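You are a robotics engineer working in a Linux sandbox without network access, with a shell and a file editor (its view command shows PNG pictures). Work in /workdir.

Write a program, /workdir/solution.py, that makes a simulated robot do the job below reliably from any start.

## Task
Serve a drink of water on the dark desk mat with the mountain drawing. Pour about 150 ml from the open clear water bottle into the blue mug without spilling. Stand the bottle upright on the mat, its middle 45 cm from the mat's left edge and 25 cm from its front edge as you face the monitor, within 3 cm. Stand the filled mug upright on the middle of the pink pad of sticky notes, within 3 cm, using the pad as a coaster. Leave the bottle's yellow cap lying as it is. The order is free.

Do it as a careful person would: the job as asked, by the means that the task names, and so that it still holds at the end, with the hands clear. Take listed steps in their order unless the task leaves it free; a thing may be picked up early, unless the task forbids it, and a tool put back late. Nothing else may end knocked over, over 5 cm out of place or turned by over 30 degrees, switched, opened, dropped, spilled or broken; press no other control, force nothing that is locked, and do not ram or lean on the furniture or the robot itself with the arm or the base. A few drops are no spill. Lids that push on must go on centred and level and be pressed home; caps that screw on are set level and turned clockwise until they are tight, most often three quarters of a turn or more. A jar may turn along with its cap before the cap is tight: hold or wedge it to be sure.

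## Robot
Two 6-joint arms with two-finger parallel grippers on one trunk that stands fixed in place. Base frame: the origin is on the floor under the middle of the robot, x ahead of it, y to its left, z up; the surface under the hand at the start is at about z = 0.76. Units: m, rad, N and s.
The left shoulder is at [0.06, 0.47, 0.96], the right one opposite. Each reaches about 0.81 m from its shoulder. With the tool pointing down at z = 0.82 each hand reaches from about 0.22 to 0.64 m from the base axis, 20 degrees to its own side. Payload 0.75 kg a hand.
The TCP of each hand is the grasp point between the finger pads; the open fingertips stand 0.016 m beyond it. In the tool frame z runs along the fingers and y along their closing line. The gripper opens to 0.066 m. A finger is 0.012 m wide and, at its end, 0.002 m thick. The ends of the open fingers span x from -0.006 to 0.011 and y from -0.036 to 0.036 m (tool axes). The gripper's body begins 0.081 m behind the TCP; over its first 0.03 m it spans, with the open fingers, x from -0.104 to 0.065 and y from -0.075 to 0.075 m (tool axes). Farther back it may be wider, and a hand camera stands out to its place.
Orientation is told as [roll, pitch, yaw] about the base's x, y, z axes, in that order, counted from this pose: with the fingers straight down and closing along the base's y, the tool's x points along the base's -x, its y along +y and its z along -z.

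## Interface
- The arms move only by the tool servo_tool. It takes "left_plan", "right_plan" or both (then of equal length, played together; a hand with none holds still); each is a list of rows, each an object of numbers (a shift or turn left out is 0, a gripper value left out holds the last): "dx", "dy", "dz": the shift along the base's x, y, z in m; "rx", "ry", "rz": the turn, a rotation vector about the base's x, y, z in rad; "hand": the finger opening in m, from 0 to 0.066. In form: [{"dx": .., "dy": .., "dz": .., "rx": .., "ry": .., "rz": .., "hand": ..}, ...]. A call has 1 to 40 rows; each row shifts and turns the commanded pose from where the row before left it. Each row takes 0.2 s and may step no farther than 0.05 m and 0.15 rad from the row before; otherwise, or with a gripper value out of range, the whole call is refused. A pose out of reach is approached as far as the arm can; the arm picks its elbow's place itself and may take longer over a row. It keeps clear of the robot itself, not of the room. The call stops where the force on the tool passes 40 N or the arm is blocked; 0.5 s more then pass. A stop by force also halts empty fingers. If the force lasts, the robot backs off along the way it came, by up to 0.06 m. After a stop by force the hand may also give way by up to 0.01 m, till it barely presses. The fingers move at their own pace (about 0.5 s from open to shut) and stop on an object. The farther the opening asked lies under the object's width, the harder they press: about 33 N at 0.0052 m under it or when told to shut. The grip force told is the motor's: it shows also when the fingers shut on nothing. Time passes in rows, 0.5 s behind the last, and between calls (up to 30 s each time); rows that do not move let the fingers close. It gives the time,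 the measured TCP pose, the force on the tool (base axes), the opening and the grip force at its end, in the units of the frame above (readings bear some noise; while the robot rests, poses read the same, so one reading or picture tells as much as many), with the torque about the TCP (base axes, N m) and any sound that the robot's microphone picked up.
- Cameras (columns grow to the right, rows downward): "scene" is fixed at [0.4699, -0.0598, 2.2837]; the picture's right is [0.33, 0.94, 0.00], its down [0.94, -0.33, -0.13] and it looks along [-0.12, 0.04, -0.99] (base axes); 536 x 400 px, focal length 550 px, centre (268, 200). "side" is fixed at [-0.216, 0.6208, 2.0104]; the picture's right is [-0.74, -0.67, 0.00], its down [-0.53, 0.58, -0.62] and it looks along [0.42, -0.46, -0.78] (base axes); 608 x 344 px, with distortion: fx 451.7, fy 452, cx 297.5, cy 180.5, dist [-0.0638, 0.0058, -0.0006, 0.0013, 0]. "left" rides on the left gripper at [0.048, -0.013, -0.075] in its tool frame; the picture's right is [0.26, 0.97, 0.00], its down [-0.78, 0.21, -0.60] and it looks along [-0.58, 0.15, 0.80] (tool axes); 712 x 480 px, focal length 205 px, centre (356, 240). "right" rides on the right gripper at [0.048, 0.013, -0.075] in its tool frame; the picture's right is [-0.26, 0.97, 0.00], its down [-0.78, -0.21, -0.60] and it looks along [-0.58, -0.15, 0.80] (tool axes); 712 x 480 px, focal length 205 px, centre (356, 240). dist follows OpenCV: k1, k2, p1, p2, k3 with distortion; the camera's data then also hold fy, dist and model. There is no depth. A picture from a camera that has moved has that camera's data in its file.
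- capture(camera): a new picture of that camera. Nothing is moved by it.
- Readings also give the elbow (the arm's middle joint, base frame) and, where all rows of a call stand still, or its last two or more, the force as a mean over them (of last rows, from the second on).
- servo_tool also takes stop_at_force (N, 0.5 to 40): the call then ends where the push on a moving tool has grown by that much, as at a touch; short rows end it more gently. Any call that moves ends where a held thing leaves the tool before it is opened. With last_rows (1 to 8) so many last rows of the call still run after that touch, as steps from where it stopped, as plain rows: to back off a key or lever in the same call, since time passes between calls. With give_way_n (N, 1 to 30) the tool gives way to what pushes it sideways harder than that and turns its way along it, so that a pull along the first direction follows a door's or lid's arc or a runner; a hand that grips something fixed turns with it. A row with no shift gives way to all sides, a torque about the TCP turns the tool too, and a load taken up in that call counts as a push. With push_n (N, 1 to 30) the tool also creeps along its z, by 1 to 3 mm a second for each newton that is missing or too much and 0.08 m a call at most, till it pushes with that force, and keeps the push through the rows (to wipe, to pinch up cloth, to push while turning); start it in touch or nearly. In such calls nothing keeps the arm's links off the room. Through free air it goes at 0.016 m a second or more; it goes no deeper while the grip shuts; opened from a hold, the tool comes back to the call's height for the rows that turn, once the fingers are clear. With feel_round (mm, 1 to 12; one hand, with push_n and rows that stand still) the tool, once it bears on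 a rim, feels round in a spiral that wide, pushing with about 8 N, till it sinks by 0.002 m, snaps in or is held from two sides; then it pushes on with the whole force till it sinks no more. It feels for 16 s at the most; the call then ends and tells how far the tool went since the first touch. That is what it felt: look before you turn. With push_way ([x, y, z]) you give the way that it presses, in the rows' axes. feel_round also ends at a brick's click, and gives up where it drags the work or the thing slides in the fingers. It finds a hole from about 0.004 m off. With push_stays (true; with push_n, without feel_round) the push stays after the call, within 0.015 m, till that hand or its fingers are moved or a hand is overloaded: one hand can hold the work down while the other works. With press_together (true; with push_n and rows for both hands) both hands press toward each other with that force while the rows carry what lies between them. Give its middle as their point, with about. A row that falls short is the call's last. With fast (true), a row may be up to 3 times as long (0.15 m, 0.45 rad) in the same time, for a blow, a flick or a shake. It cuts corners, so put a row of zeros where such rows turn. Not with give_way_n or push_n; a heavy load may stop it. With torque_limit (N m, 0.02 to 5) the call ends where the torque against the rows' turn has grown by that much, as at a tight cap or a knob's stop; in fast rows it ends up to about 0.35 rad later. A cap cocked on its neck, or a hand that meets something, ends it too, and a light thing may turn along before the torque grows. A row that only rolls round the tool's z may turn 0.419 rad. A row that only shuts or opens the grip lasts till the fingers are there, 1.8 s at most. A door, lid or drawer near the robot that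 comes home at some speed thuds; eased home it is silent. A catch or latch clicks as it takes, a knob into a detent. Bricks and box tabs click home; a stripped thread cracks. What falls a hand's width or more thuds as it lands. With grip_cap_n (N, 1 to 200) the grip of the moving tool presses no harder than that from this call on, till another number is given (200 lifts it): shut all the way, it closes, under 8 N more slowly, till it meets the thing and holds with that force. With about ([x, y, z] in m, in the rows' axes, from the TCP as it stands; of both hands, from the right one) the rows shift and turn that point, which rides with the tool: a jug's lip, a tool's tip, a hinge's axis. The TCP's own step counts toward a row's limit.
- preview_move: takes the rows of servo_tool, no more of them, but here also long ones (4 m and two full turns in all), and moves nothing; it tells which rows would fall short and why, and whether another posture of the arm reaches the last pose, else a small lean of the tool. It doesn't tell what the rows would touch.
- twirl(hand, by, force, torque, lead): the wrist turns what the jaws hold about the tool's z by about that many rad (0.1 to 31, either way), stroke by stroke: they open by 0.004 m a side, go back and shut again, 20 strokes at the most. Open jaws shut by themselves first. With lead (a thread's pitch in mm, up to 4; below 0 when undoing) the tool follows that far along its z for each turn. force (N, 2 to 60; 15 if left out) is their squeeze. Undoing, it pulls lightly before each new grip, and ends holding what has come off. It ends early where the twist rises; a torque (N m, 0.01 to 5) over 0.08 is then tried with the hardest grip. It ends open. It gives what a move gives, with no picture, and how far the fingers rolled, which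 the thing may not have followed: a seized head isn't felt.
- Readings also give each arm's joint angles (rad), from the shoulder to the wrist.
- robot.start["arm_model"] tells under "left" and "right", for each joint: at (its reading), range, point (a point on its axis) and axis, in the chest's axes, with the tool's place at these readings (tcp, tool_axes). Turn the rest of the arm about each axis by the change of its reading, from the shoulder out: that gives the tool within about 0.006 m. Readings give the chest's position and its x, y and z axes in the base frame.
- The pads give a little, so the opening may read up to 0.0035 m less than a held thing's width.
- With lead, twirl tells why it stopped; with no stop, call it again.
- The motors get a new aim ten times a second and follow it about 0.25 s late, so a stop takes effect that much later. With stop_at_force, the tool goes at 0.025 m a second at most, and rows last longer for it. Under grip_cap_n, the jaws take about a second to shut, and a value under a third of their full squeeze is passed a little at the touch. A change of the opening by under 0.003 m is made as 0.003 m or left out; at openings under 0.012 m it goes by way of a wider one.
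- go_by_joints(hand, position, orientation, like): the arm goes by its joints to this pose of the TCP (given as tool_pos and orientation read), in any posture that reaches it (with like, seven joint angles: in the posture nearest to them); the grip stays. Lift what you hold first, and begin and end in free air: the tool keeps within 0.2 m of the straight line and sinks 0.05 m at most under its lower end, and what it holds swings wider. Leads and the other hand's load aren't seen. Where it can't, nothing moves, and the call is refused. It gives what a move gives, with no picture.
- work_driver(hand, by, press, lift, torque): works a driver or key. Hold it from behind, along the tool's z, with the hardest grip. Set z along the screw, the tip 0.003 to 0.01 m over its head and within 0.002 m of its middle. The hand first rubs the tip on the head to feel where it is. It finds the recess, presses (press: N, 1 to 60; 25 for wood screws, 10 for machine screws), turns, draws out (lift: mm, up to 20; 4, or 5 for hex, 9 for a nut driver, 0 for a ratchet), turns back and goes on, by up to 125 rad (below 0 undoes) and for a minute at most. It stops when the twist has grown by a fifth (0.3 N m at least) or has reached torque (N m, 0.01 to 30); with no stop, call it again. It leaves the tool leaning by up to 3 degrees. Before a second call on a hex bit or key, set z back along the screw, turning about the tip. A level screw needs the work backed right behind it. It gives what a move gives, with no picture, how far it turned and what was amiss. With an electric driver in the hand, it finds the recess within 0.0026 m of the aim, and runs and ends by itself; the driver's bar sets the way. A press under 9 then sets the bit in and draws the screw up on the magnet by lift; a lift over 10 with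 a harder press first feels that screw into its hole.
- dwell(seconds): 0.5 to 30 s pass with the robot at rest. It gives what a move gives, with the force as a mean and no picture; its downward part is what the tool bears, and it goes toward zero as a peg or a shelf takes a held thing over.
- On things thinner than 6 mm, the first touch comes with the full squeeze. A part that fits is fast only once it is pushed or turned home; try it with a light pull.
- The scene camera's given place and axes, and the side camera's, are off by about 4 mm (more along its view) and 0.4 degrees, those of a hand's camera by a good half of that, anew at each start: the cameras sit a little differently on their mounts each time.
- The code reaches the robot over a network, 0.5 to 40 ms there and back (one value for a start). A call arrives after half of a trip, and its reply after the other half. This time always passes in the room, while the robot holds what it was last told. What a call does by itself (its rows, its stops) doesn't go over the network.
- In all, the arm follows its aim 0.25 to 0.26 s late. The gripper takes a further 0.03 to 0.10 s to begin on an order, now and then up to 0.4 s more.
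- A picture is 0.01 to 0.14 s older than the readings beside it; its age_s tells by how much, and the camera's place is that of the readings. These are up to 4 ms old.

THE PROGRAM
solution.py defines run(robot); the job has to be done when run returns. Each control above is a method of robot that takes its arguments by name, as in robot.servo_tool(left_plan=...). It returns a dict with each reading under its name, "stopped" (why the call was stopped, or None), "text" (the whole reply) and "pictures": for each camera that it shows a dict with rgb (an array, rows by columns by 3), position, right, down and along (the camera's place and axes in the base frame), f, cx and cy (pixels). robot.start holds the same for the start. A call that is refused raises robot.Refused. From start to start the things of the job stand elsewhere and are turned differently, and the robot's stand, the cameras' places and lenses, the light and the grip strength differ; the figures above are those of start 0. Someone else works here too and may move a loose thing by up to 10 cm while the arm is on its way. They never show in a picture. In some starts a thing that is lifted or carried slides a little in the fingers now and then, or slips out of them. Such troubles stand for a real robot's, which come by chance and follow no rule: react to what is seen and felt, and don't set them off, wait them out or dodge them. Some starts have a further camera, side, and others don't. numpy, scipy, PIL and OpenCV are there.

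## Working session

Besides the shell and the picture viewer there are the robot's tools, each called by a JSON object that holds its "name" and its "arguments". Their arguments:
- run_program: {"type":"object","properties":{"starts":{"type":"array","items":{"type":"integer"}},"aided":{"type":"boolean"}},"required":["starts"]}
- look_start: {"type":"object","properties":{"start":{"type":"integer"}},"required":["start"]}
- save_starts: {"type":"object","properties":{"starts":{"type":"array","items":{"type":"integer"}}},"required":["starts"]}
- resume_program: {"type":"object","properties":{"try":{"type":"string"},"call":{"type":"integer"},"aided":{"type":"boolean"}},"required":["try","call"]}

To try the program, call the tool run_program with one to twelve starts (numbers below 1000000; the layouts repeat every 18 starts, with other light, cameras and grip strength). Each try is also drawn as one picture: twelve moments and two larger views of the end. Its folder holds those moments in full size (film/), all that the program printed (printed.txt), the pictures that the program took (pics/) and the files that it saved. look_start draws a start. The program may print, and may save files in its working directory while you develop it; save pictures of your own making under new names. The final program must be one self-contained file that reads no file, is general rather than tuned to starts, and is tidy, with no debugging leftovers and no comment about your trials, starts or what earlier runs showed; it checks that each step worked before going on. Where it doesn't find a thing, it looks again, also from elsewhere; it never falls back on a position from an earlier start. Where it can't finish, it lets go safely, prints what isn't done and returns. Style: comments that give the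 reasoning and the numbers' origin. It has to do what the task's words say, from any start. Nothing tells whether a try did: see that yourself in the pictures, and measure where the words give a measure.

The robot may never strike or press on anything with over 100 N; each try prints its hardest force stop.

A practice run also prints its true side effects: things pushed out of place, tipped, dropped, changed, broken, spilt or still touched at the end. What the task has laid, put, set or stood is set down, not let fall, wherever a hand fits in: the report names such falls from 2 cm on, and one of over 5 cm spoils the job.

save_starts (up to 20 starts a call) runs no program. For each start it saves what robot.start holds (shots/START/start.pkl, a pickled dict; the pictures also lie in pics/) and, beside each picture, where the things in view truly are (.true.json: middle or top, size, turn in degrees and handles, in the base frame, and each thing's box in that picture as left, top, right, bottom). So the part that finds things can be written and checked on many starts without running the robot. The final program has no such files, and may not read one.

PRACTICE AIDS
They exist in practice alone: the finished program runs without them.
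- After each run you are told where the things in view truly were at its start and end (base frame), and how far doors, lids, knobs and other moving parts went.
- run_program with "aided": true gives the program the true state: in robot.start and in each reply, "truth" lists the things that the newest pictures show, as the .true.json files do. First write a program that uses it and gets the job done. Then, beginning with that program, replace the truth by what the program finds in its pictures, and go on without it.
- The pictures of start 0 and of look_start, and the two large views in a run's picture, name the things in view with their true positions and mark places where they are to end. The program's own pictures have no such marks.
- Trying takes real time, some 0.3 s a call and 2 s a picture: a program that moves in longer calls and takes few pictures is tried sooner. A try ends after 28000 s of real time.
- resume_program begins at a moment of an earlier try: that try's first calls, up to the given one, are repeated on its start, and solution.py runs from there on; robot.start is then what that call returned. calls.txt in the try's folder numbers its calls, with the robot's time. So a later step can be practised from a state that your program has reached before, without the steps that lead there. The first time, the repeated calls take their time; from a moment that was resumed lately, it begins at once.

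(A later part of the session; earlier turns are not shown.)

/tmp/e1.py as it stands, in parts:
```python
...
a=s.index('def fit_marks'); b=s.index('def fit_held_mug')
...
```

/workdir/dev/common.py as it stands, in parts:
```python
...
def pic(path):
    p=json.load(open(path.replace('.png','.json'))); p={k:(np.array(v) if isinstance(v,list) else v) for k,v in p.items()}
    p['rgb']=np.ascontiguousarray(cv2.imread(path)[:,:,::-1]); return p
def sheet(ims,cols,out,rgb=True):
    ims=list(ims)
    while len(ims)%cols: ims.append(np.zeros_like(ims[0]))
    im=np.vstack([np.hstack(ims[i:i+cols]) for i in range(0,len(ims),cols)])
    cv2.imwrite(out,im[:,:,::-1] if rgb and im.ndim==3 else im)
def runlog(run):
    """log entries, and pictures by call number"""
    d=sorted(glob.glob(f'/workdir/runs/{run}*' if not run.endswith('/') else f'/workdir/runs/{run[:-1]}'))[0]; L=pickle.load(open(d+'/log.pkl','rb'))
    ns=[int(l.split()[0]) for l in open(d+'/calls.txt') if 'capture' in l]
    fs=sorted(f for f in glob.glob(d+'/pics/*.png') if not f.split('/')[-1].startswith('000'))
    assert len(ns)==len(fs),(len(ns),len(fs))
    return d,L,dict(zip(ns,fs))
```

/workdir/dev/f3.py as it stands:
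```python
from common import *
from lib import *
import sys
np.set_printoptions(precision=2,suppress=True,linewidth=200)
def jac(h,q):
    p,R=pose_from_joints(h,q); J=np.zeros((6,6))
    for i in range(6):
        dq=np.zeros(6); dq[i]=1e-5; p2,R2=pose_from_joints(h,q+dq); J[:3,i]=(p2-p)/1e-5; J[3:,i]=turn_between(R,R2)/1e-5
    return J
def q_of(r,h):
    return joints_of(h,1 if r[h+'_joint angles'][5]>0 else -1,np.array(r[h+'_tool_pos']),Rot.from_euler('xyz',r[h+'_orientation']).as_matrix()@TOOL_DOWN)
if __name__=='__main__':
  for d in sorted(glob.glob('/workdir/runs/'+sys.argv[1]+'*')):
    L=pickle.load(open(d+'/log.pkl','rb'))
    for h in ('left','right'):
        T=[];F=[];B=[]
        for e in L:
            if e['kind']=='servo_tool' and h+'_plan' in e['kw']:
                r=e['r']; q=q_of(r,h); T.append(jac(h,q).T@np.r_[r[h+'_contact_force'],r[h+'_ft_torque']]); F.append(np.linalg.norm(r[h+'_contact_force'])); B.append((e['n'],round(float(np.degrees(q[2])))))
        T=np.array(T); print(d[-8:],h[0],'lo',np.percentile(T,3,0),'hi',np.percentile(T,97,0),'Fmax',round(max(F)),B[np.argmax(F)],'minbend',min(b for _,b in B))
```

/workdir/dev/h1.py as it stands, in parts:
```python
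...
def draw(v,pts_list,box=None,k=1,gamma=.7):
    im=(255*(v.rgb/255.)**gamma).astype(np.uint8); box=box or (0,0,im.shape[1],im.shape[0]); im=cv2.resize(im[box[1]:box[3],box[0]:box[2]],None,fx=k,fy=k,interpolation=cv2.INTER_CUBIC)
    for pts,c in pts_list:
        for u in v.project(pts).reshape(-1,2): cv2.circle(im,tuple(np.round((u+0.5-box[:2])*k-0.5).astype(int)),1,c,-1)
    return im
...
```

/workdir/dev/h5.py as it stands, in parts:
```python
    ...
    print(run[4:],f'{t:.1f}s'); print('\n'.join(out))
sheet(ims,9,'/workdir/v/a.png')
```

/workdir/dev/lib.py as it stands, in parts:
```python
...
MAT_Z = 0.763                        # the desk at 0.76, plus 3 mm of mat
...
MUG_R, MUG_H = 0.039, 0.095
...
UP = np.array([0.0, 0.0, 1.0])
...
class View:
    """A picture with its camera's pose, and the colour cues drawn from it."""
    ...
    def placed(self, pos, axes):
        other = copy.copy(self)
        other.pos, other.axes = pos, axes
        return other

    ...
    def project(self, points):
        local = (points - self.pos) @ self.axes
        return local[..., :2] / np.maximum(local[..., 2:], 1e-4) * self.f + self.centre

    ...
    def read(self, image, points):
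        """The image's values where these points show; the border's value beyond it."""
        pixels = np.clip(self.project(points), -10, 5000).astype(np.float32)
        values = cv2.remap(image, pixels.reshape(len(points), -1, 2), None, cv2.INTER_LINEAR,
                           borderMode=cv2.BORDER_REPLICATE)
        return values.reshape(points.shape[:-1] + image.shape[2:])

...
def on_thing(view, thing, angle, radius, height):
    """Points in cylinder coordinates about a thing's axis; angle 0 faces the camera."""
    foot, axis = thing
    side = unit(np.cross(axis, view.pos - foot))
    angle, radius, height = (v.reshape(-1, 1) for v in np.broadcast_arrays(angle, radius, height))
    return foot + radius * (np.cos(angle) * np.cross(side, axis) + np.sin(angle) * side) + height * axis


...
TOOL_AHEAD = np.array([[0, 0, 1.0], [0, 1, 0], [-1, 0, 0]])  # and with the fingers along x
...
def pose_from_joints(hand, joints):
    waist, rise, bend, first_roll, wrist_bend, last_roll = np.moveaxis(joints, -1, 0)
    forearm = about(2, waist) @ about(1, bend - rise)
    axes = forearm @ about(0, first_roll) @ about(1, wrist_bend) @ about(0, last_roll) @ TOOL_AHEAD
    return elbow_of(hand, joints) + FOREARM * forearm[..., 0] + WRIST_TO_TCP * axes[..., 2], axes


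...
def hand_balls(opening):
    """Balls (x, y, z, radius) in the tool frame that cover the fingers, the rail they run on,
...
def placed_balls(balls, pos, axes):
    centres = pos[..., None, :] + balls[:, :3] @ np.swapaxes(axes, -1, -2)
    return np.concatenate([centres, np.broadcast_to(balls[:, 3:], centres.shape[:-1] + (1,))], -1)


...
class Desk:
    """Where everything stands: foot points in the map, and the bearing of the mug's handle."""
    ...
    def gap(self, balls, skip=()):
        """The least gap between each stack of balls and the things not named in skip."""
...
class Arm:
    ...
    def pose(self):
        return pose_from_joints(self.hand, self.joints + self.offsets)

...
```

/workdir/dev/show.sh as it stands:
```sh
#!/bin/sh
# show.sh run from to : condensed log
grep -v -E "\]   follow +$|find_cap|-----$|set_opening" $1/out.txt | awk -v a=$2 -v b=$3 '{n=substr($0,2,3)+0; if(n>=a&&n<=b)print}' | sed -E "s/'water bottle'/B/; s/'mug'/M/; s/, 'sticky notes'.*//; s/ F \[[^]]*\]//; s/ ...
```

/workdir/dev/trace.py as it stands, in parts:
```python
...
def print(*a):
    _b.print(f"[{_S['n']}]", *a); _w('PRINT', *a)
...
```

View /workdir/runs/008_start11/film.png

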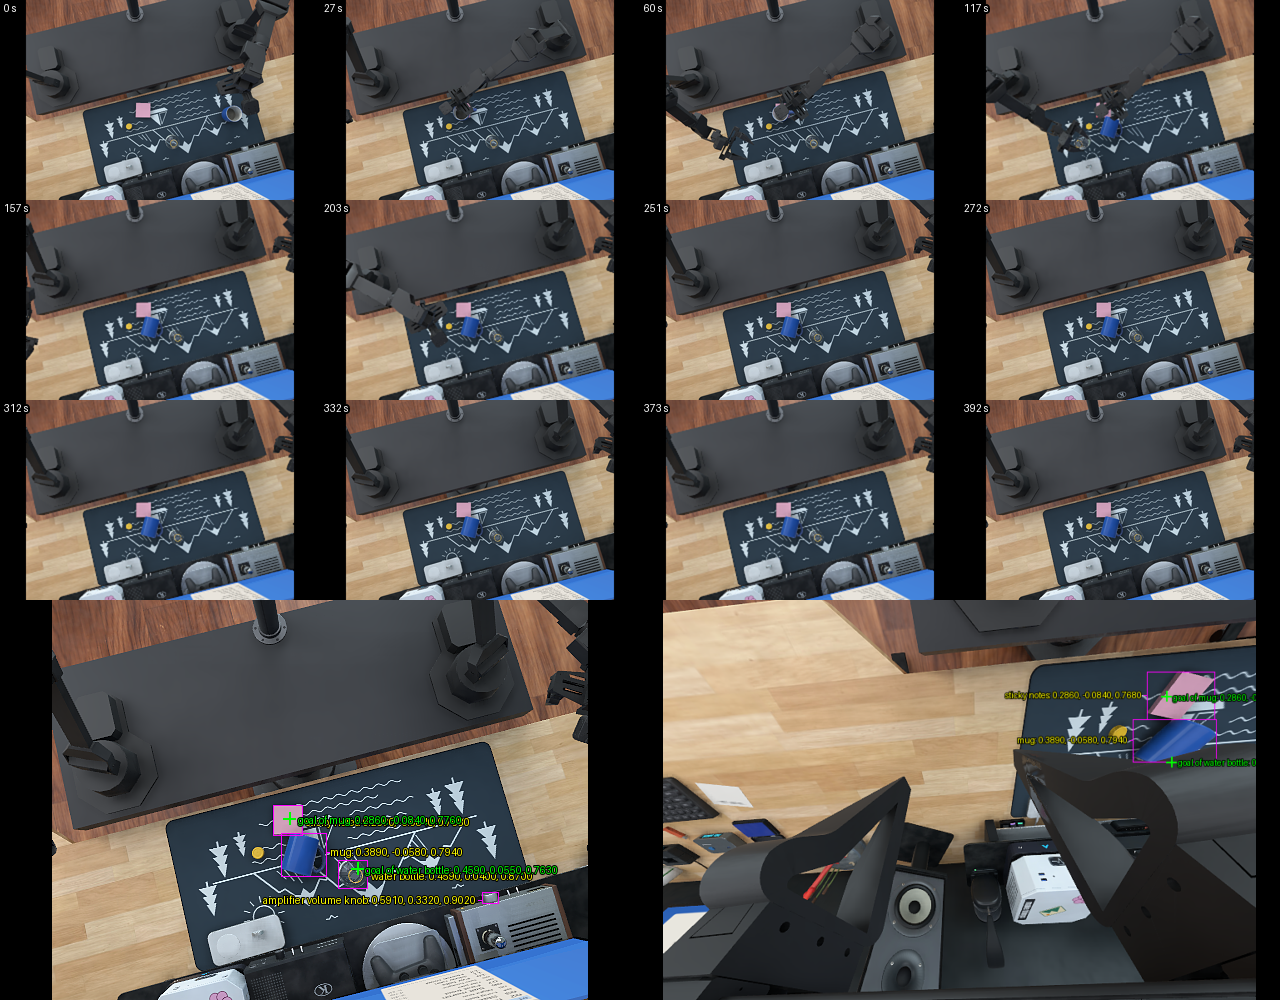

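```bash
cd /workdir && dev/show.sh runs/008_start11 4 75 | grep -v -E "find_pad|find_bottle" | cut -c1-150
```

```text
[ 4 4.3] truth {B: ([478, 16, 870], 0), M: ([424, 363, 811], 0)
[ 4 4.3] find_camera left [ 46.6 -10.3 -73.7] 
[ 4 4.3] locate span 8 [ 0.8 -9.7 -0. ] [ 1.3 -1.3 0.8] (0.9s)
[ 4 4.3] correct left offs [-1.9 -1.2 -1.6 1.9 0.2 -2.1] q [ 25.2 109.7 106.9 -1.2 93.2 55.4] 
[ 5 4.3] truth {B: ([478, 16, 870], 0), M: ([424, 363, 811], 0)
[ 5 4.3] find_camera right [ 49.4 13. -76.6] 
[ 5 4.3] locate span 8 [ 3.9 -9.1 -8. ] [-1.7 -0.4 0.9] 
[ 5 4.3] correct right offs [-0.4 -1. 0.2 -1.4 -2.2 -1.2] q [-24. 110. 107. -0. 92.1 -34.2] 
[ 6 4.3] truth {B: ([478, 16, 870], 0), M: ([424, 363, 811], 0)
[ 6 4.3] find_mug [424.6 339.1 763. ] q 0.76 
[ 6 4.3] fit_rim [424.3 338.5 763. ] q 0.63 
[ 6 4.3] find_handle 90.0 
[ 6 4.3] carry_mug left pitch 62.0 side 1.0 az -64.9->-67.9 to [289.1 -95. 773. ] merit 18.6
[ 7 7.3] plan_route room [57.1 54.8] min 54.8 len 304.5 
[ 8 9.1] move left to [317.3 437.8 998.3] err(tool) [1.3 1.6 0.3] rot [ 0.1 0.7 -0.4] w 0.0299 sl [ 2. 16. 7. 5. 5. 5.] 
[ 9 9.1] truth {B: ([478, 16, 870], 0), M: ([424, 363, 811], 0)
[ 9 9.1] find_mug [424.6 339.1 763. ] q 0.76 
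[ 9 9.1] fit_rim [424.1 338.5 763. ] q 0.71 
[ 10 9.1] truth {B: ([478, 16, 870], 0), M: ([424, 363, 811], 0)
[ 10 9.1] locate span 3 [-8.5 -2.7 -3.6] [ 0.1 -1. -0. ] (0.6s)
[ 10 9.1] correct left offs [-2.6 0.9 0.6 2. -1.1 -2.7] q [ 2.6 103.4 116.7 -12.3 68.6 52.8] 
[ 10 9.1] plan_route room [85.3 54.8] min 54.8 len 153.8 
[ 11 11.7] move left to [391. 322.9 931. ] err(tool) [ 3.9 -1.3 3.2] rot [-0.1 0.4 -0. ] w 0.0299 sl [ 2. 16. 7. 5. 5. 5.] 
[ 12 11.7] truth {B: ([478, 16, 870], 0), M: ([424, 363, 811], 0)
[ 12 11.7] locate span 3 [ 4.1 2.7 -0. ] [ 0.5 -0.1 0.4] (0.5s)
[ 12 11.7] correct left offs [-2.2 0.3 -0.1 2.7 -1.1 -3. ] q [ -9.5 81.2 113.6 -33.6 45.8 75.5] 
[ 12 11.7] find_mug [424.3 338.5 763. ] q 0.93 
[ 12 11.7] fit_rim [425.6 337.9 763. ] q 0.87 
[ 12 11.7] fit_rim [425.6 337.9 763. ] q 0.87 
[ 13 13.6] move left to [392.3 322.2 876. ] err(tool) [-1. -0.6 -1.4] rot [-0.1 -0. -0. ] w 0.0299 sl [ 2. 16. 7. 5. 5. 5.] 
[ 14 13.6] truth {B: ([478, 16, 870], 0), M: ([424, 363, 811], 0)
[ 14 13.6] locate span 3 [ 0.2 -0.1 -0.3] [-0.1 -0.1 0.1] (0.5s)
[ 14 13.6] correct left offs [-2.1 0.3 -0. 2.5 -1.2 -2.8] q [-10.1 75.1 117.9 -41.7 37.4 85.3] 
[ 14 13.6] find_mug [424.3 338.5 763. ] q 0.53 
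[ 14 13.6] fit_rim [426. 337.7 763. ] q 0.86 
[ 14 13.6] fit_rim [426. 337.7 763. ] q 0.86 
[ 15 15.2] move left to [392.7 322.1 841. ] err(tool) [-1.4 -0.5 0.2] rot [ 0.1 -0.2 0.2] w 0.0299 sl [ 2. 16. 7. 5. 5. 5.] 
[ 16 16.1] take left width 0.0065 foot(tool) [37.9 37.4 68.1] 
[ 17 17.4] follow load [421.6 339.2 788. ] tilt 0.7 
[ 17 17.4] move left to [392.9 320.8 871.1] err(tool) [ 4.5 -2.5 2.8] rot [ 0.5 0.4 -0.3] w 0.0061 sl [ 2. 16. 7. 5. 5. 5.] 
[ 18 17.4] truth {B: ([478, 16, 870], 0), M: ([419, 364, 834], 3)
[ 18 17.4] locate span 3 [-0.2 0.1 0.1] [ 0.1 -0.1 0.1] (0.4s)
[ 18 17.4] correct left offs [-2.2 0.3 0.1 2.5 -1.4 -2.9] q [-10. 73.6 118.6 -43.3 36.5 87.1] 
[ 18 17.4] fit_held_mug foot [420.1 336.3 788.4] dlabel [-2.4 1.8 0.1] lean [0. 3.1] q 0.93 
[ 19 19.1] follow load [427.3 338.1 795. ] tilt 0.2 
[ 19 19.1] move left to [395.2 319.7 870.2] err(tool) [-0.9 1.1 -1.6] rot [-0.2 -0. 0.1] w 0.0061 sl [ 2. 16. 7. 5. 5. 5.] 
[ 20 19.1] truth {B: ([478, 16, 870], 0), M: ([426, 363, 841], 1)
[ 20 19.1] plan_route room [47. 46.4] min 34.5 len 458.0 
[ 21 24.2] follow load [337.7 52.3 794.6] tilt 1.3 
[ 21 24.2] move left to [303.5 29.2 877.5] err(tool) [5.9 3.8 4.3] rot [-0.7 1. 0.5] w 0.0061 sl [ 2. 16. 7. 5. 5. 5.] 
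[ 22 24.2] truth {B: ([478, 16, 870], 0), M: ([344, 79, 838], 3)
[ 22 24.2] plan_route room [42.7 46.4] min 42.7 len 158.1 
[ 23 27.3] follow load [290.4 -99.8 797.8] tilt 0.6 
[ 23 27.3] move left to [ 257.1 -116.2 880.2] err(tool) [1.5 0.8 5.5] rot [-0.5 0.4 0.1] w 0.0054 sl [ 2. 16. 7. 5. 5. 5.] 
[ 24 27.3] truth {B: ([478, 16, 870], 0), M: ([303, -75, 838], 1)
[ 25 27.3] truth {B: ([478, 16, 870], 0), M: ([303, -76, 838], 1)
[ 25 27.3] locate span 3 FAILED (0.3s)
[ 25 27.3] locate span 8 FAILED (0.4s)
[ 25 27.3] fit_held_mug foot [ 293.6 -104.4 802.7] dlabel [-4.1 2. 4.4] lean [-5. 3.6] q 0.62 
[ 26 29.8] follow load [ 288.2 -102. 787. ] tilt 0.6 
[ 26 29.8] move left to [ 259.8 -117. 855.9] err(tool) [-2.5 -1.4 -4.5] rot [ 0.1 -0.6 -0. ] w 0.0054 sl [ 2. 16. 7. 5. 5. 5.] 
[ 27 30.6] follow load [ 288.4 -102.5 786.7] tilt 0.6 
[ 27 30.6] move left to [ 259.8 -117. 855.9] err(tool) [-2.9 -1.4 -4. ] rot [ 0.1 -0.6 0.1] w 0.0054 sl [ 2. 16. 7. 5. 5. 5.] 
[ 28 31.3] follow load [ 288.8 -102.5 786.3] tilt 0.5 
[ 28 31.3] move left to [ 259.8 -117. 855.9] err(tool) [-2.7 -1.1 -3.6] rot [ 0.2 -0.5 0.4] w 0.0054 sl [ 2. 16. 7. 5. 5. 5.] 
[ 29 32] follow load [ 288.7 -101.4 785.3] tilt 0.4 
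[ 29 32] move left to [ 259.8 -117. 855.9] err(tool) [-1.8 -1. -2.7] rot [-0.2 -0.3 0.1] w 0.0054 sl [ 2. 16. 7. 5. 5. 4.] 
[ 30 32.8] follow load [ 289.2 -102. 785. ] tilt 0.5 
[ 31 33.5] follow load [ 290.2 -103.3 783.4] tilt 0.8 
[ 32 34.2] follow load [ 290.7 -104.4 783.1] tilt 1.1 
[ 33 34.9] follow load [ 291.4 -105.7 782.9] tilt 1.5 
[ 34 35.6] follow load [ 291.9 -107.8 782.7] tilt 2.0 
[ 35 36.4] follow load [ 292.3 -109.1 782.8] tilt 2.2 
[ 37 39.6] move left to [ 263.4 -113.3 933. ] err(tool) [ 2.4 1.5 10.5] rot [-0.3 0.9 -0.4] w 0.0303 sl [ 2. 16. 7. 5. 5. 4.] 
[ 37 39.6] plan_route room [14.4 59.1] min 14.4 len 678.4 
[ 38 44.7] move left to [ 240. 550. 1060.] err(tool) [ -1.3 -2.5 -19.4] rot [ 1.4 -1.8 0.4] w 0.0303 sl [ 2. 16. 7. 5. 5. 4.] 
[ 39 44.7] truth {B: ([478, 16, 870], 0), M: ([307, -82, 821], 0)
[ 39 44.7] find_mug [ 306.6 -106.9 763. ] q 0.54 
[ 39 44.7] fit_rim [ 306.4 -106.7 763. ] q 0.50 
[ 39 44.7] find_mug [ 308.4 -106.7 773. ] q 0.57 
[ 39 44.7] fit_rim [ 307.1 -106.2 773. ] q 0.50 
[ 39 44.7] find_handle 84.0 
[ 39 44.7] serve az 45.8 watch [306.3 -67.3 964.9] [-69.2 60. 0. ]
[ 40 46.8] plan_route room [52.3 61.1] min 52.3 len 629.4 
[ 41 50.5] move left to [288.5 96.7 995.5] err(tool) [ 1.8 -0.4 5.5] rot [-1.1 0.7 0. ] w 0.0660 sl [ 2. 16. 7. 5. 5. 4.] 
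[ 42 50.5] truth {B: ([478, 16, 870], 0), M: ([307, -82, 821], 0)
[ 42 50.5] find_mug [ 306.6 -106.9 763. ] q 0.54 
[ 42 50.5] fit_rim [ 306.4 -106.6 763. ] q 0.50 
[ 42 50.5] find_mug [ 308.4 -106.6 773. ] q 0.56 
[ 42 50.5] fit_rim [ 307. -106.1 773. ] q 0.53 
[ 43 50.5] truth {B: ([478, 16, 870], 0), M: ([307, -82, 821], 0)
[ 43 50.5] locate span 3 [ 6.9 -2.7 -1.3] [ 1.5 0.4 -0.2] (0.5s)
[ 43 50.5] correct left offs [-1.6 -1.4 -2. 2.6 0.4 -2.1] q [-56.8 75.4 91.4 -1.5 53.9 2. ] 
[ 43 50.5] plan_route room [79.7 61.1] min 61.1 len 163.9 
[ 44 53.1] move left to [306.3 -67.3 964.9] err(tool) [ 4.1 -1.8 1.8] rot [ 0.6 0.4 -0.3] w 0.0660 sl [ 2. 16. 7. 5. 5. 4.] 
[ 45 53.1] truth {B: ([478, 16, 870], 0), M: ([307, -82, 821], 0)
[ 45 53.1] locate span 3 [3.5 0.5 2.9] [ 0.1 -0.3 0.4] (0.3s)
[ 45 53.1] correct left offs [-1.3 -1.5 -2.7 3. 1. -2.3] q [-62.9 51.5 63.6 -6.4 48.7 8.3] 
[ 45 53.1] find_mug [ 307.1 -106.2 773. ] q 0.93 
[ 45 53.1] fit_rim [ 307. -107.8 773. ] q 0.88 
[ 45 53.1] fit_rim [ 307. -107.8 773. ] q 0.88 
[ 46 56.6] plan_route room [35.2 41. ] min 34.7 len 521.3 (0.6s)
[ 47 60.4] move right to [ 441.3 -281. 953.1] err(tool) [12.4 -0.8 -0.4] rot [0.5 1. 1.2] w 0.0660 sl [ 2. 16. 7. 5. 5. 5.] 
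[ 48 60.4] truth {B: ([478, 16, 870], 0), M: ([307, -82, 821], 0)
[ 48 60.4] find_mug [ 306.6 -106.9 763. ] q 0.48 
[ 48 60.4] fit_rim [ 306.6 -106.3 763. ] q 0.38 
[ 48 60.4] find_mug [ 306.6 -106.3 773. ] q 0.49 
[ 48 60.4] fit_rim [ 306.8 -105.6 773. ] q 0.43 
[ 48 60.4] plan_route room [63.1 41. ] min 41.0 len 166.8 
[ 49 62.4] move right to [ 466.9 -123.2 902. ] err(tool) [ 3.2 2.5 -2.1] rot [-0.2 -0.5 0.6] w 0.0660 sl [ 2. 16. 7. 5. 5. 5.] 
[ 50 62.4] truth {B: ([478, 16, 870], 0), M: ([307, -82, 821], 0)
[ 50 62.4] find_mug [ 306.6 -106.9 763. ] q 0.43 
[ 50 62.4] fit_rim [ 304.3 -105.9 763. ] q 0.50 
[ 50 62.4] find_mug [ 308.3 -105.9 773. ] q 0.44 
[ 50 62.4] fit_rim [ 305. -104.5 773. ] q 0.45 
[ 51 62.4] truth {B: ([478, 16, 870], 0), M: ([307, -82, 821], 0)
[ 51 62.4] fit_bottle foot [481.9 10.7 759.7] dlabel [ 2.8 -2.3 -3.3] lean [ 1. -1.2] q 0.69/0.14 (1.5s)
[ 51 62.4] correct right offs [ 0.4 0.7 0.9 -1.9 -0.5 -1. ] q [ 22. 45.9 93.9 -77.1 -58.9 43.4] 
[ 52 65.9] move right to [473.9 -58.6 856.5] err(tool) [ 1.8 -1.7 -0.3] rot [-0.2 0.4 -0.3] w 0.0660 sl [ 2. 16. 7. 5. 5. 5.] 
[ 53 65.9] truth {B: ([478, 16, 870], 0), M: ([307, -82, 821], 0)
[ 53 65.9] fit_bottle foot [484. 9.7 763.5] dlabel [1.9 0.6 0.5] lean [-0.9 1.3] q 0.64/0.26 (1.5s)
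[ 53 65.9] correct right offs [ 0.3 0. 1.1 -0.8 -1.9 -1.4] q [ 28.6 33.6 81.8 -71.4 -55.1 42. ] 
[ 54 68.7] move right to [476.8 -31.7 853. ] err(tool) [ 0.7 -0.9 1.2] rot [0.1 0.2 0.3] w 0.0660 sl [ 2. 16. 7. 5. 5. 5.] 
[ 55 68.7] truth {B: ([478, 16, 870], 0), M: ([307, -82, 821], 0)
[ 55 68.7] fit_bottle foot [480.4 10.3 762.4] dlabel [-0.3 -0.8 -0.6] lean [-0. 0.] q 0.64/0.29 (1.4s)
[ 55 68.7] correct right offs [ 0.3 0. 1. -0.8 -1.9 -1.2] q [ 31.7 31.7 76.8 -71. -51. 44.6] 
[ 56 71] move right to [478.2 -18.8 853. ] err(tool) [ 0.2 0.4 -0.2] rot [0.2 0.2 0.2] w 0.0660 sl [ 2. 16. 7. 5. 5. 5.] 
[ 57 71] truth {B: ([478, 16, 870], 0), M: ([307, -82, 821], 0)
[ 57 71] fit_bottle foot [479. 12. 762.6] dlabel [-0.7 0.5 -0.4] lean [ 0.6 -0.2] q 0.65/0.28 (1.4s)
[ 57 71] correct right offs [ 0.3 0.2 1. -0.9 -1.6 -1.7] q [ 32.9 31. 75.2 -70.6 -49.9 45.3] 
[ 58 73.4] move right to [479.7 -4.9 853. ] err(tool) [ 1.1 -0.4 -0.6] rot [ 0.1 -0.3 -0.1] w 0.0660 sl [ 2. 16. 7. 5. 5. 5.] 
[ 59 73.4] truth {B: ([478, 16, 870], 0), M: ([307, -82, 821], 0)
[ 59 73.4] fit_bottle foot [481.3 10.1 763. ] dlabel [ 0.3 -0.9 -0. ] lean [-0.2 0.1] q 0.61/0.26 (1.5s)
[ 60 75.9] move right to [481.2 5.2 853. ] err(tool) [1.4 1.5 0.8] rot [-0.5 0.2 -0.5] w 0.0660 sl [ 2. 16. 7. 2. 5. 5.] 
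[ 61 75.9] truth {B: ([478, 16, 870], 0), M: ([307, -82, 821], 0)
[ 61 75.9] fit_bottle foot [481.4 10.6 762.7] dlabel [ 0.1 0.5 -0.3] lean [-0.3 0. ] q 0.59/0.24 (1.4s)
[ 62 78.2] move right to [482.4 15.6 852.7] err(tool) [-0.7 -1.9 -0.1] rot [0.1 0. 0.4] w 0.0660 sl [ 2. 16. 7. 4. 5. 5.] 
[ 63 78.2] truth {B: ([478, 16, 870], 0), M: ([307, -82, 821], 0)
[ 63 78.2] fit_bottle foot [481.9 10.3 762.6] dlabel [ 0.4 -0.3 -0.1] lean [-0.3 0. ] q 0.59/0.24 (1.4s)
[ 64 81.1] take right width 0.0571 foot(tool) [89.9 -0.1 16.7] 
[ 65 82.6] follow load [479.5 7.5 782.3] tilt 1.0 
[ 65 82.6] move right to [483.3 17.2 883.8] err(tool) [10.5 1.6 1.3] rot [-0.3 1. 0.2] w 0.0561 sl [ 2. 16. 7. 4. 5. 5.] 
[ 66 82.6] truth {B: ([477, 14, 871], 4), M: ([307, -82, 821], 0)
[ 66 82.6] fit_bottle foot [478.7 14.9 764. ] dlabel [ 0.8 0.4 -18.5] lean [ 1.1 -3.5] q 0.71/0.25 (1.3s)
[ 67 85.2] follow load [482.7 7.8 783.5] tilt 0.6 
[ 67 85.2] move right to [482.6 18. 901.8] err(tool) [ 9.2 -1.5 1.6] rot [-0.2 0.5 0.2] w 0.0564 sl [ 2. 16. 7. 4. 5. 5.] 
[ 68 85.2] truth {B: ([480, 14, 891], 1), M: ([307, -82, 821], 0)
[ 68 85.2] find_mug [ 306.6 -106.9 763. ] q 0.38 
[ 69 85.2] truth {B: ([480, 14, 891], 1), M: ([307, -82, 821], 0)
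[ 69 85.2] locate span 3 [ 0.7 -4.5 -0.9] [-0.4 -0. -0.2] (0.3s)
[ 69 85.2] correct left offs [-1.4 -2.3 -3.8 2.9 1. -2.2] q [-62.9 51.5 63.6 -6.4 48.7 8.3] 
[ 69 85.2] find_mug [ 307.1 -106.2 773. ] q 0.96 
[ 69 85.2] fit_rim [ 306.9 -107.7 773. ] q 0.89 
[ 69 85.2] fit_rim [ 306.9 -107.7 773. ] q 0.91 
[ 69 85.2] plan_route room [23.9 33.6] min 23.9 len 231.1 
[ 70 87.5] follow load [462.1 -62.7 798.2] tilt 1.1 
[ 70 87.5] move right to [461.9 -57.3 898.1] err(tool) [-9.8 0. 0.2] rot [ 0.5 0.1 -1.1] w 0.0558 sl [ 2. 16. 7. 4. 5. 5.] 
[ 71 87.5] truth {B: ([457, -58, 905], 2), M: ([307, -82, 821], 0)
[ 71 87.5] find_mug [ 306.6 -106.9 763. ] q 0.39 
[ 71 87.5] plan_route room [32.4 33.6] min 32.4 len 157.2 
[ 72 90.7] follow load [ 413.7 -210.3 812.3] tilt 1.1 
[ 72 90.7] move right to [ 417.6 -204.5 909.2] err(tool) [-11.7 0.6 -4.2] rot [ 0.2 -0.5 -0.9] w 0.0554 sl [ 2. 16. 7. 4. 5. 5.] 
[ 73 90.7] truth {B: ([406, -206, 911], 7), M: ([307, -82, 821], 0)
[ 73 90.7] fit_bottle foot [ 419.6 -208.8 803.5] dlabel [-1.8 -2.9 -9.4] lean [-5.9 -2.5] q 0.55/0.35 (1.4s)
[ 74 96.4] follow load [ 453.2 -251.4 832.2] tilt 57.5 
[ 74 96.4] move right to [ 390.6 -169.9 893.9] err(tool) [ 2.5 -2.4 -2.4] rot [-1.5 -1. -0.1] w 0.0554 sl [ 2. 16. 7. 4. 5. 5.] 
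[ 75 96.4] truth {B: ([383, -179, 890], 56), M: ([307, -82, 821], 0)
[ 75 96.4] fit_rim [ 307.4 -108.3 773. ] q 0.93 
[ 75 96.4] fit_ring d [-0.6 -2.8 2.6] q 0.40 
[ 75 96.4] water_in_mug None 
```

```bash
cd /workdir && dev/show.sh runs/008_start11 76 122 | grep -v -E "find_pad|find_bottle" | cut -c1-200 | sed 's/ sl \[.*//'; grep -E "move right" runs/008_start11/out.txt | sed -E 's/move.*F /F /' | sed -n '17,40p' | cut -c1-50
```

```text
[ 76 97.2] follow load [ 453.3 -248.7 830.2] tilt 58.2 
[ 76 97.2] move right to [ 391.4 -169.1 892.6] err(tool) [ 0.6 0.4 -0.3] rot [-0.1 -0.1 -0.2] w 0.0554
[ 77 97.2] truth {B: ([384, -175, 887], 57), M: ([307, -82, 821], 0)
[ 77 97.2] fit_rim [ 307.5 -108.3 773. ] q 0.93 
[ 77 97.2] fit_ring d [-1.5 -0.7 1.3] q 0.36 
[ 77 97.2] water_in_mug None 
[ 78 98] follow load [ 455.8 -248.7 830.6] tilt 59.4 
[ 78 98] move right to [ 392.2 -168.7 890. ] err(tool) [-0.2 -0.7 0.9] rot [0. 0.1 0.2] w 0.0554
[ 79 98] truth {B: ([386, -173, 885], 58), M: ([307, -82, 821], 0)
[ 79 98] fit_rim [ 307.5 -108.4 773. ] q 0.93 
[ 79 98] fit_ring d [-0.3 -0.7 0.1] q 0.37 
[ 79 98] water_in_mug None 
[ 80 98.8] follow load [ 456.6 -250.3 833.8] tilt 61.0 
[ 80 98.8] move right to [ 392.3 -168.3 887.9] err(tool) [-0.9 -2.9 -0. ] rot [0.6 0.3 0.3] w 0.0554
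[ 81 98.8] truth {B: ([385, -174, 886], 59), M: ([308, -81, 820], 0)
[ 81 98.8] fit_rim [ 308. -108. 773.] q 0.88 
[ 81 98.8] fit_ring d [ 1.2 -3.5 -2.2] q 0.38 
[ 81 98.8] water_in_mug None 
[ 82 99.6] follow load [ 459.1 -247.9 835.5] tilt 61.7 
[ 82 99.6] move right to [ 392.3 -166.3 887.3] err(tool) [-1. -4.4 0.8] rot [ 0.8 -0.3 1.3] w 0.0551
[ 83 99.6] truth {B: ([387, -172, 886], 60), M: ([308, -80, 820], 0)
[ 83 99.6] fit_rim [ 308.9 -106.3 773. ] q 0.83 
[ 83 99.6] fit_ring d [ 0.1 -0.3 0.3] q 0.37 
[ 83 99.6] water_in_mug None 
[ 84 100.3] follow load [ 461.4 -247.2 839.9] tilt 63.2 
[ 84 100.3] move right to [ 393.5 -164.8 885.8] err(tool) [-2.2 -7.3 -0.2] rot [ 1.1 -0.6 1.4] w 0.0551
[ 85 100.3] truth {B: ([388, -170, 888], 62), M: ([308, -79, 820], 1)
[ 85 100.3] fit_rim [ 310. -105.5 773. ] q 0.82 
[ 85 100.3] fit_ring d [ 0.8 -1.1 -0.7] q 0.38 
[ 85 100.3] water_in_mug None 
[ 86 101.1] follow load [ 464. -247.8 843.9] tilt 64.7 
[ 86 101.1] move right to [ 394.6 -163.8 884.8] err(tool) [-2.6 -9.7 0.8] rot [ 1.1 -0.1 1.4] w 0.0547
[ 87 101.1] truth {B: ([390, -169, 890], 63), M: ([310, -78, 821], 2)
[ 87 101.1] fit_rim [ 312.7 -104.9 773. ] q 0.72 
[ 87 101.1] fit_ring d [ 0.3 -1.7 -0.7] q 0.38 
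[ 87 101.1] water_in_mug None 
[ 88 102.2] TEXT ['stopped in row 1 (right hand): the force on the tool passed its limit at 40 N (the readings are from after the stop); the commanded pose is now the mea
[ 89 102.9] follow load [ 467.6 -245.7 846. ] tilt 65.4 
[ 89 102.9] move right to [ 397.5 -162.7 883.8] err(tool) [ -3.9 -11.3 0.7] rot [ 1.5 -0.4 2.5] w 0.0551
[ 90 102.9] truth {B: ([393, -167, 890], 64), M: ([311, -75, 822], 4)
[ 90 102.9] fit_rim [ 316.7 -105. 773. ] q 0.58 
[ 90 102.9] fit_ring d [ 0.8 -0.1 1. ] q 0.40 
[ 90 102.9] water_in_mug None 
[ 91 103.9] follow load [ 473.8 -247.1 848.8] tilt 66.6 
[ 91 103.9] move right to [ 401.5 -163.1 882.7] err(tool) [ -3.5 -13.5 1.8] rot [ 1.8 -0.4 2.9] w 0.0547
[ 92 103.9] truth {B: ([398, -168, 891], 65), M: ([313, -75, 823], 7)
[ 92 103.9] fit_rim [ 321.3 -105.5 773. ] q 0.45 
[ 92 103.9] fit_ring d [-0.3 0.3 0.1] q 0.39 
[ 92 103.9] water_in_mug None 
[ 93 105] TEXT ['stopped in row 2 (right hand): the force on the tool passed its limit at 40 N (the readings are from after the stop); the commanded pose is now the measu
[ 94 106] follow load [ 478.7 -247.7 851. ] tilt 67.6 
[ 94 106] move right to [ 406.7 -164.2 883.4] err(tool) [ -4.3 -12.7 1.6] rot [ 1.6 -0.4 3.4] w 0.0551
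[ 95 106] truth {B: ([403, -168, 892], 66), M: ([315, -75, 824], 10)
[ 95 106] fit_rim [ 320.7 -106.4 773. ] q 0.39 
[ 95 106] fit_ring d [ 0.6 -0.3 -0.5] q 0.39 
[ 95 106] water_in_mug None 
[ 96 107] follow load [ 481.4 -249.9 858.6] tilt 70.4 
[ 96 107] move right to [ 406.2 -165.3 884.4] err(tool) [ -3.9 -14.2 2.9] rot [ 2.1 -0.6 2.2] w 0.0547
[ 97 107] truth {B: ([404, -169, 894], 69), M: ([315, -76, 825], 12)
[ 97 107] fit_rim [ 320.2 -109. 773. ] q 0.34 
[ 97 107] fit_ring d [-1.5 2.4 1.2] q 0.40 
[ 97 107] water_in_mug 4.674100819919066 
[ 98 108.3] TEXT ['stopped in row 2 (right hand): the force on the tool passed its limit at 40 N (the readings are from after the stop); the commanded pose is now the mea
[ 99 109.2] follow load [ 482.3 -256.7 855.6] tilt 70.2 
[ 99 109.2] move right to [ 406.3 -169.1 883.8] err(tool) [ -0.6 -13.2 4. ] rot [2. 0. 2.3] w 0.0547
[100 109.2] truth {B: ([406, -176, 892], 69), M: ([317, -79, 828], 16)
[100 109.2] fit_rim [ 320.5 -113.3 773. ] q 0.43 
[100 109.2] fit_ring d [ 0.8 -0.2 0.3] q 0.42 
[100 109.2] water_in_mug 43.93654770723921 
[101 110.2] follow load [ 481.5 -264.3 853.7] tilt 70.5 
[101 110.2] move right to [ 406.2 -173.3 883.7] err(tool) [ 2.2 -11.5 3.5] rot [1.7 0.6 1.8] w 0.0547
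[102 110.2] truth {B: ([406, -182, 889], 69), M: ([318, -82, 831], 20)
[102 110.2] fit_rim [ 318.7 -117.4 773. ] q 0.38 
[102 110.2] fit_ring d [-1.2 1.1 0.3] q 0.39 
[102 110.2] water_in_mug 124.33108180984713 
[103 111] follow load [ 468.1 -265.2 832.3] tilt 73.8 
[103 111] move right to [ 405. -177.9 883.5] err(tool) [ 2.2 20.6 -5.1] rot [-3. -0.2 -3.9] w 0.0547
[104 111] truth {B: ([389, -183, 860], 72), M: ([310, -82, 840], 50)
[104 111] fit_rim [ 315.7 -114.7 773. ] q 0.30 
[104 111] fit_ring d [2.8 0.2 6. ] q 0.49 
[104 111] water_in_mug 286.98979034303056 
[105 112.4] follow load [ 452.7 -248.9 816.5] tilt 58.4 
[105 112.4] move right to [ 398.3 -173.2 890.1] err(tool) [ 1.1 15. -2.7] rot [-1.7 -0.1 -1.8] w 0.0554
[106 116.7] follow load [ 414.6 -219.6 796.7] tilt 1.8 
[106 116.7] move right to [ 430.6 -207.3 917.3] err(tool) [ 4.6 1.5 -0.9] rot [1. 1.7 1. ] w 0.0554
[107 116.7] truth {B: ([416, -212, 906], 1), M: ([389, -60, 794], 89)
[107 116.7] fit_rim [ 311.1 -111.1 773. ] q 0.35 
[107 116.7] water_in_mug 191.63813361668164 
[107 116.7] PRINT The mug holds 192 ml.
[108 116.7] truth {B: ([416, -212, 906], 1), M: ([389, -60, 794], 89)
[108 116.7] find_mug [ 366.6 -152.9 763. ] q 0.27 
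[108 116.7] plan_route room [36.4 28.1] min 28.1 len 274.6 (0.7s)
[109 120] follow load [ 454.2 -118. 793.3] tilt 1.2 
[109 120] move right to [ 461.4 -104.1 912.9] err(tool) [ 2.3 -2.2 0.8] rot [-0.2 -0.6 0.5] w 0.0551
[110 120] truth {B: ([454, -112, 900], 3), M: ([389, -60, 794], 89)
[110 120] find_mug [292.6 -90.9 763. ] q 0.25 
[110 120] plan_route room [39.8 28.1] min 28.1 len 165.9 (0.7s)
[111 124.2] follow load [462.7 37.3 786.5] tilt 0.5 
[111 124.2] move right to [463.5 50.5 910.3] err(tool) [ 5.7 -1.1 3.2] rot [-0.2 -0. 0.4] w 0.0544
[112 124.2] truth {B: ([460, 40, 889], 6), M: ([389, -58, 794], 89)
[112 124.2] fit_bottle foot [465.2 50.7 783.5] dlabel [-0.5 -0.5 -4.1] lean [-1.4 -8.9] q 0.12/0.01 (1.2s)
[113 126.9] follow load [463.8 36.1 773.1] tilt 0.2 
[113 126.9] move right to [464.8 55.6 890.8] err(tool) [-0.7 -0.9 -1. ] rot [ 0.1 0.1 -0.1] w 0.0544
[114 127.7] follow load [464. 37.6 769.6] tilt 0.4 
[115 128.4] follow load [464.2 38.7 767.1] tilt 0.7 
[116 129.1] follow load [464.2 38.4 763.8] tilt 0.4 
[117 129.8] follow load [465. 40.1 763.7] tilt 1.0 
[118 130.6] follow load [465.1 40.6 763.8] tilt 1.1 
[120 133.2] move right to [466.5 57.4 923. ] err(tool) [13.3 0.6 6.6] rot [-0.5 1.3 0.3] w 0.0660
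[121 134.7] move right to [462.3 -12.5 923. ] err(tool) [-8.6 -0.5 -0.9] rot [ 0.3 -1. -0.6] w 0.0660
[122 135.5] move right to [463.3 -8.7 930.7] err(tool) [ 0.1 0.3 -0.3] rot [ 0.1 -0. 0.1] w 0.0660
[ 80   98.8]   F [-5.1, -11.9, 8.8] sl [ 2. 16.  7
[ 82   99.6]   F [-5.6, -12.8, 12.4] sl [ 2. 16.  
[ 84  100.3]   F [-5.0, -15.0, 18.0] sl [ 2. 16.  
[ 86  101.1]   F [-7.3, -19.0, 27.7] sl [ 2. 16.  
[ 89  102.9]   F [3.5, 0.6, 17.8] sl [ 2. 16.  7. 
[ 91  103.9]   F [-5.2, -12.0, 31.0] sl [ 1. 16.  
[ 94  106.0]   F [4.3, 4.3, 13.1] sl [ 1. 16.  5. 
[ 96  107.0]   F [7.4, 1.0, 31.4] sl [ 1. 16.  5. 
[ 99  109.2]   F [7.7, 3.4, 14.0] sl [ 1. 16.  5. 
[101  110.2]   F [13.2, -1.5, 23.4] sl [ 1. 16.  5
[103  111.0]   F [1.4, 3.3, 0.1] sl [ 1. 16.  5.  
[105  112.4]   F [4.5, 10.5, -17.7] sl [ 1. 16.  5
[106  116.7]   F [-10.9, -4.5, -1.5] sl [ 1. 16.  
[109  120.0]   F [-13.8, -9.4, 1.2] sl [ 1. 16.  5
[111  124.2]   F [-18.5, -15.6, 0.2] sl [ 1. 16.  
[113  126.9]   F [-20.4, -18.2, 0.1] sl [ 1. 16.  
[120  133.2]   F [-3.7, -1.8, -8.7] sl [ 1. 16.  5
[121  134.7]   F [18.2, 14.7, -4.2] sl [ 1. 16.  5
[122  135.5]   F [15.8, 14.5, -4.8] sl [ 1. 16.  5
[123  137.0]   F [16.9, 11.3, -5.0] sl [ 1. 16.  5
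[124  142.2]   F [-6.0, 2.9, 2.9] sl [ 1. 16.  5. 
[134  162.8]   F [-10.6, -11.0, -9.5] sl [ 1. 16. 
[136  165.5]   F [-5.4, -11.6, -5.2] sl [ 1. 16.  
[138  170.4]   F [-8.6, 5.0, -8.1] sl [ 1. 16.  5.
```

```bash
cd /workdir/dev && cat > g1.py <<'EOF'
from common import *
import sys
d,L,P=runlog(sys.argv[1]+'/'); ims=[]
for n in map(int,sys.argv[3:]):
    im=pic(P[n])['rgb']; im=(255*(im/255.)**.7).astype(np.uint8); im=cv2.resize(im,(640,432)); cv2.putText(im,str(n),(5,25),0,.8,(255,255,0),2); ims.append(im)
sheet(ims,int(sys.argv[2]),'/workdir/v/a.png')
EOF
python g1.py 008_start11 2 77 83 92 102
```

```text
(no output)
```

View /workdir/v/a.png

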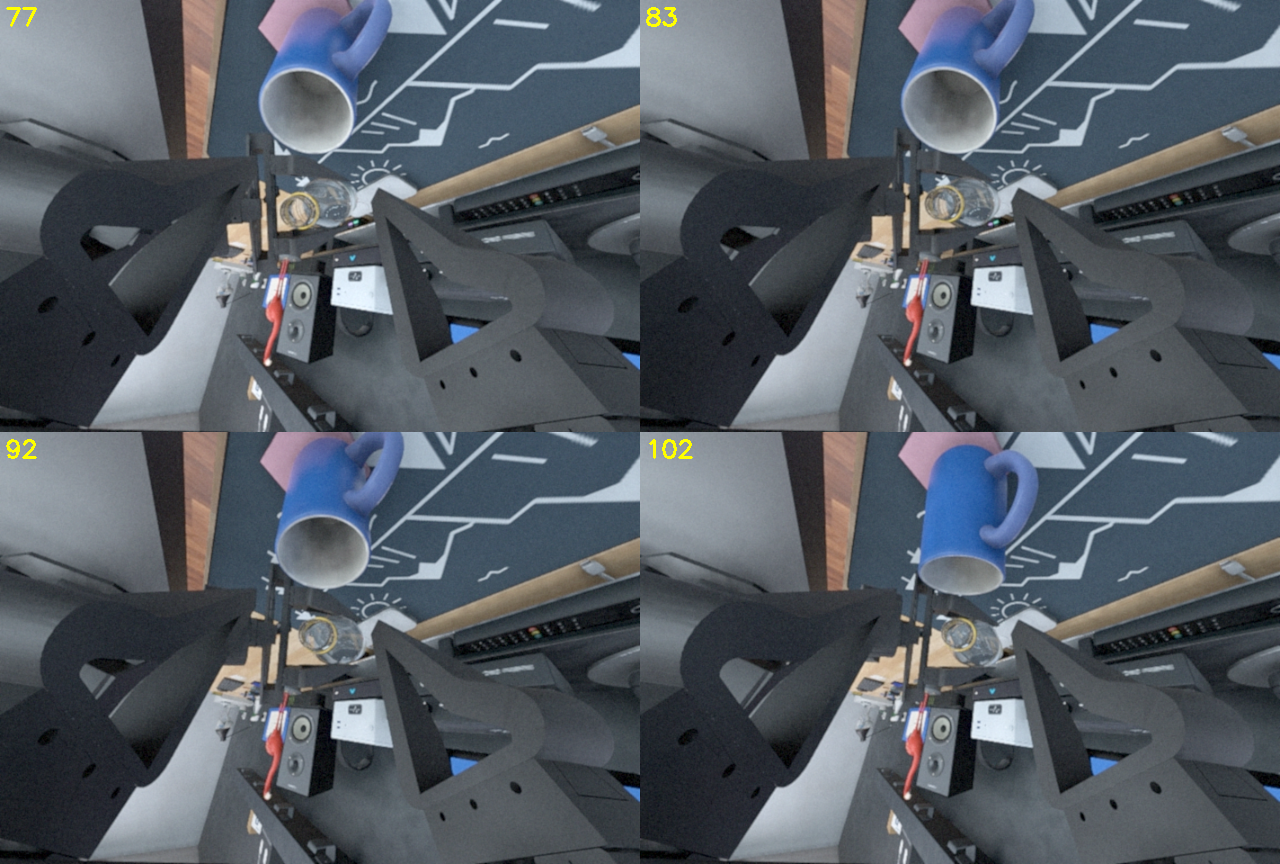

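```bash
cd /workdir/dev && cat > g2.py <<'EOF'
from h1 import *
from f3 import q_of
run=sys.argv[1]; d,L,P=runlog(run+'/'); txt=open(d+'/out.txt').read(); ims=[]
for n in map(int,sys.argv[2:]):
    offs=[np.radians(list(map(float,m[2].split()))) for m in re.finditer(r'\[ *(\d+) +[\d.]+\] +correct right offs \[([^\]]*)\]',txt) if int(m[1])<=n][-1]
    r=[e['r'] for e in L if e['kind']=='servo_tool' and e['n']<=n][-1]; q=q_of(r,'right')+offs; pose=pose_from_joints('right',q)
    e=[e for e in L if e['kind']=='rim' and e['n']==n][0]; v=View(pic(P[n])).placed(e['pos'],e['axes']); mug=e['fit'][0]
    hb=hand_balls(.055); B=placed_balls(hb,*pose); D=Desk(np.array([.41,.045,MAT_Z]),mug,mug=mug,handle=np.radians(84))
    g=[D.gap(b[None],('mat',)) for b in B]; i=np.argmin(g); print(n,'gap',g[i],hb[i]*1000,'stance',np.degrees(Rot.from_matrix(pose[1]@TOOL_AHEAD.T).as_euler('ZXY')))
    rim=on_thing(v,(mug,UP),np.linspace(0,6.3,60),MUG_R,MUG_H); loc=(rim-pose[0])@pose[1]*1000; print(loc[np.argsort(loc[:,2])[:14]].round().tolist())
    box=(230,90,430,300); k=3
    im=draw(v,[],box,k,.5); ims.append(im.copy())
    for b in B:
        u=(v.project(b[:3])+.5-box[:2])*k; cv2.circle(im,tuple(u.astype(int)),int(k*b[3]*v.f/((b[:3]-v.pos)@v.axes[:,2])),(0,255,0),1)
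    ims.append(im)
sheet(ims,2,'/workdir/v/a.png')
EOF
python g2.py 008_start11 81 90
```

```text
81 gap -0.0028292044851510947 [-25.  60. -83.  17.] stance [ 44.53 -60.11  23.87]
[[-62.0, 79.0, -86.0], [-58.0, 77.0, -86.0], [-65.0, 81.0, -86.0], [-54.0, 75.0, -86.0], [-69.0, 82.0, -85.0], [-51.0, 73.0, -85.0], [-73.0, 84.0, -84.0], [-47.0, 71.0, -84.0], [-76.0, 86.0, -82.0], [-44.0, 69.0, -82.0], [-79.0, 87.0, -80.0], [-41.0, 67.0, -80.0], [-83.0, 88.0, -77.0], [-39.0, 65.0, -77.0]]
90 gap -0.005559493801269043 [-25.  60. -83.  17.] stance [ 40.42 -64.38  19.39]
[[-59.0, 71.0, -89.0], [-63.0, 73.0, -89.0], [-55.0, 70.0, -88.0], [-67.0, 75.0, -88.0], [-52.0, 68.0, -87.0], [-70.0, 76.0, -87.0], [-48.0, 66.0, -86.0], [-74.0, 78.0, -86.0], [-45.0, 64.0, -85.0], [-78.0, 79.0, -84.0], [-42.0, 62.0, -82.0], [-81.0, 80.0, -82.0], [-39.0, 61.0, -80.0], [-84.0, 81.0, -80.0]]
```

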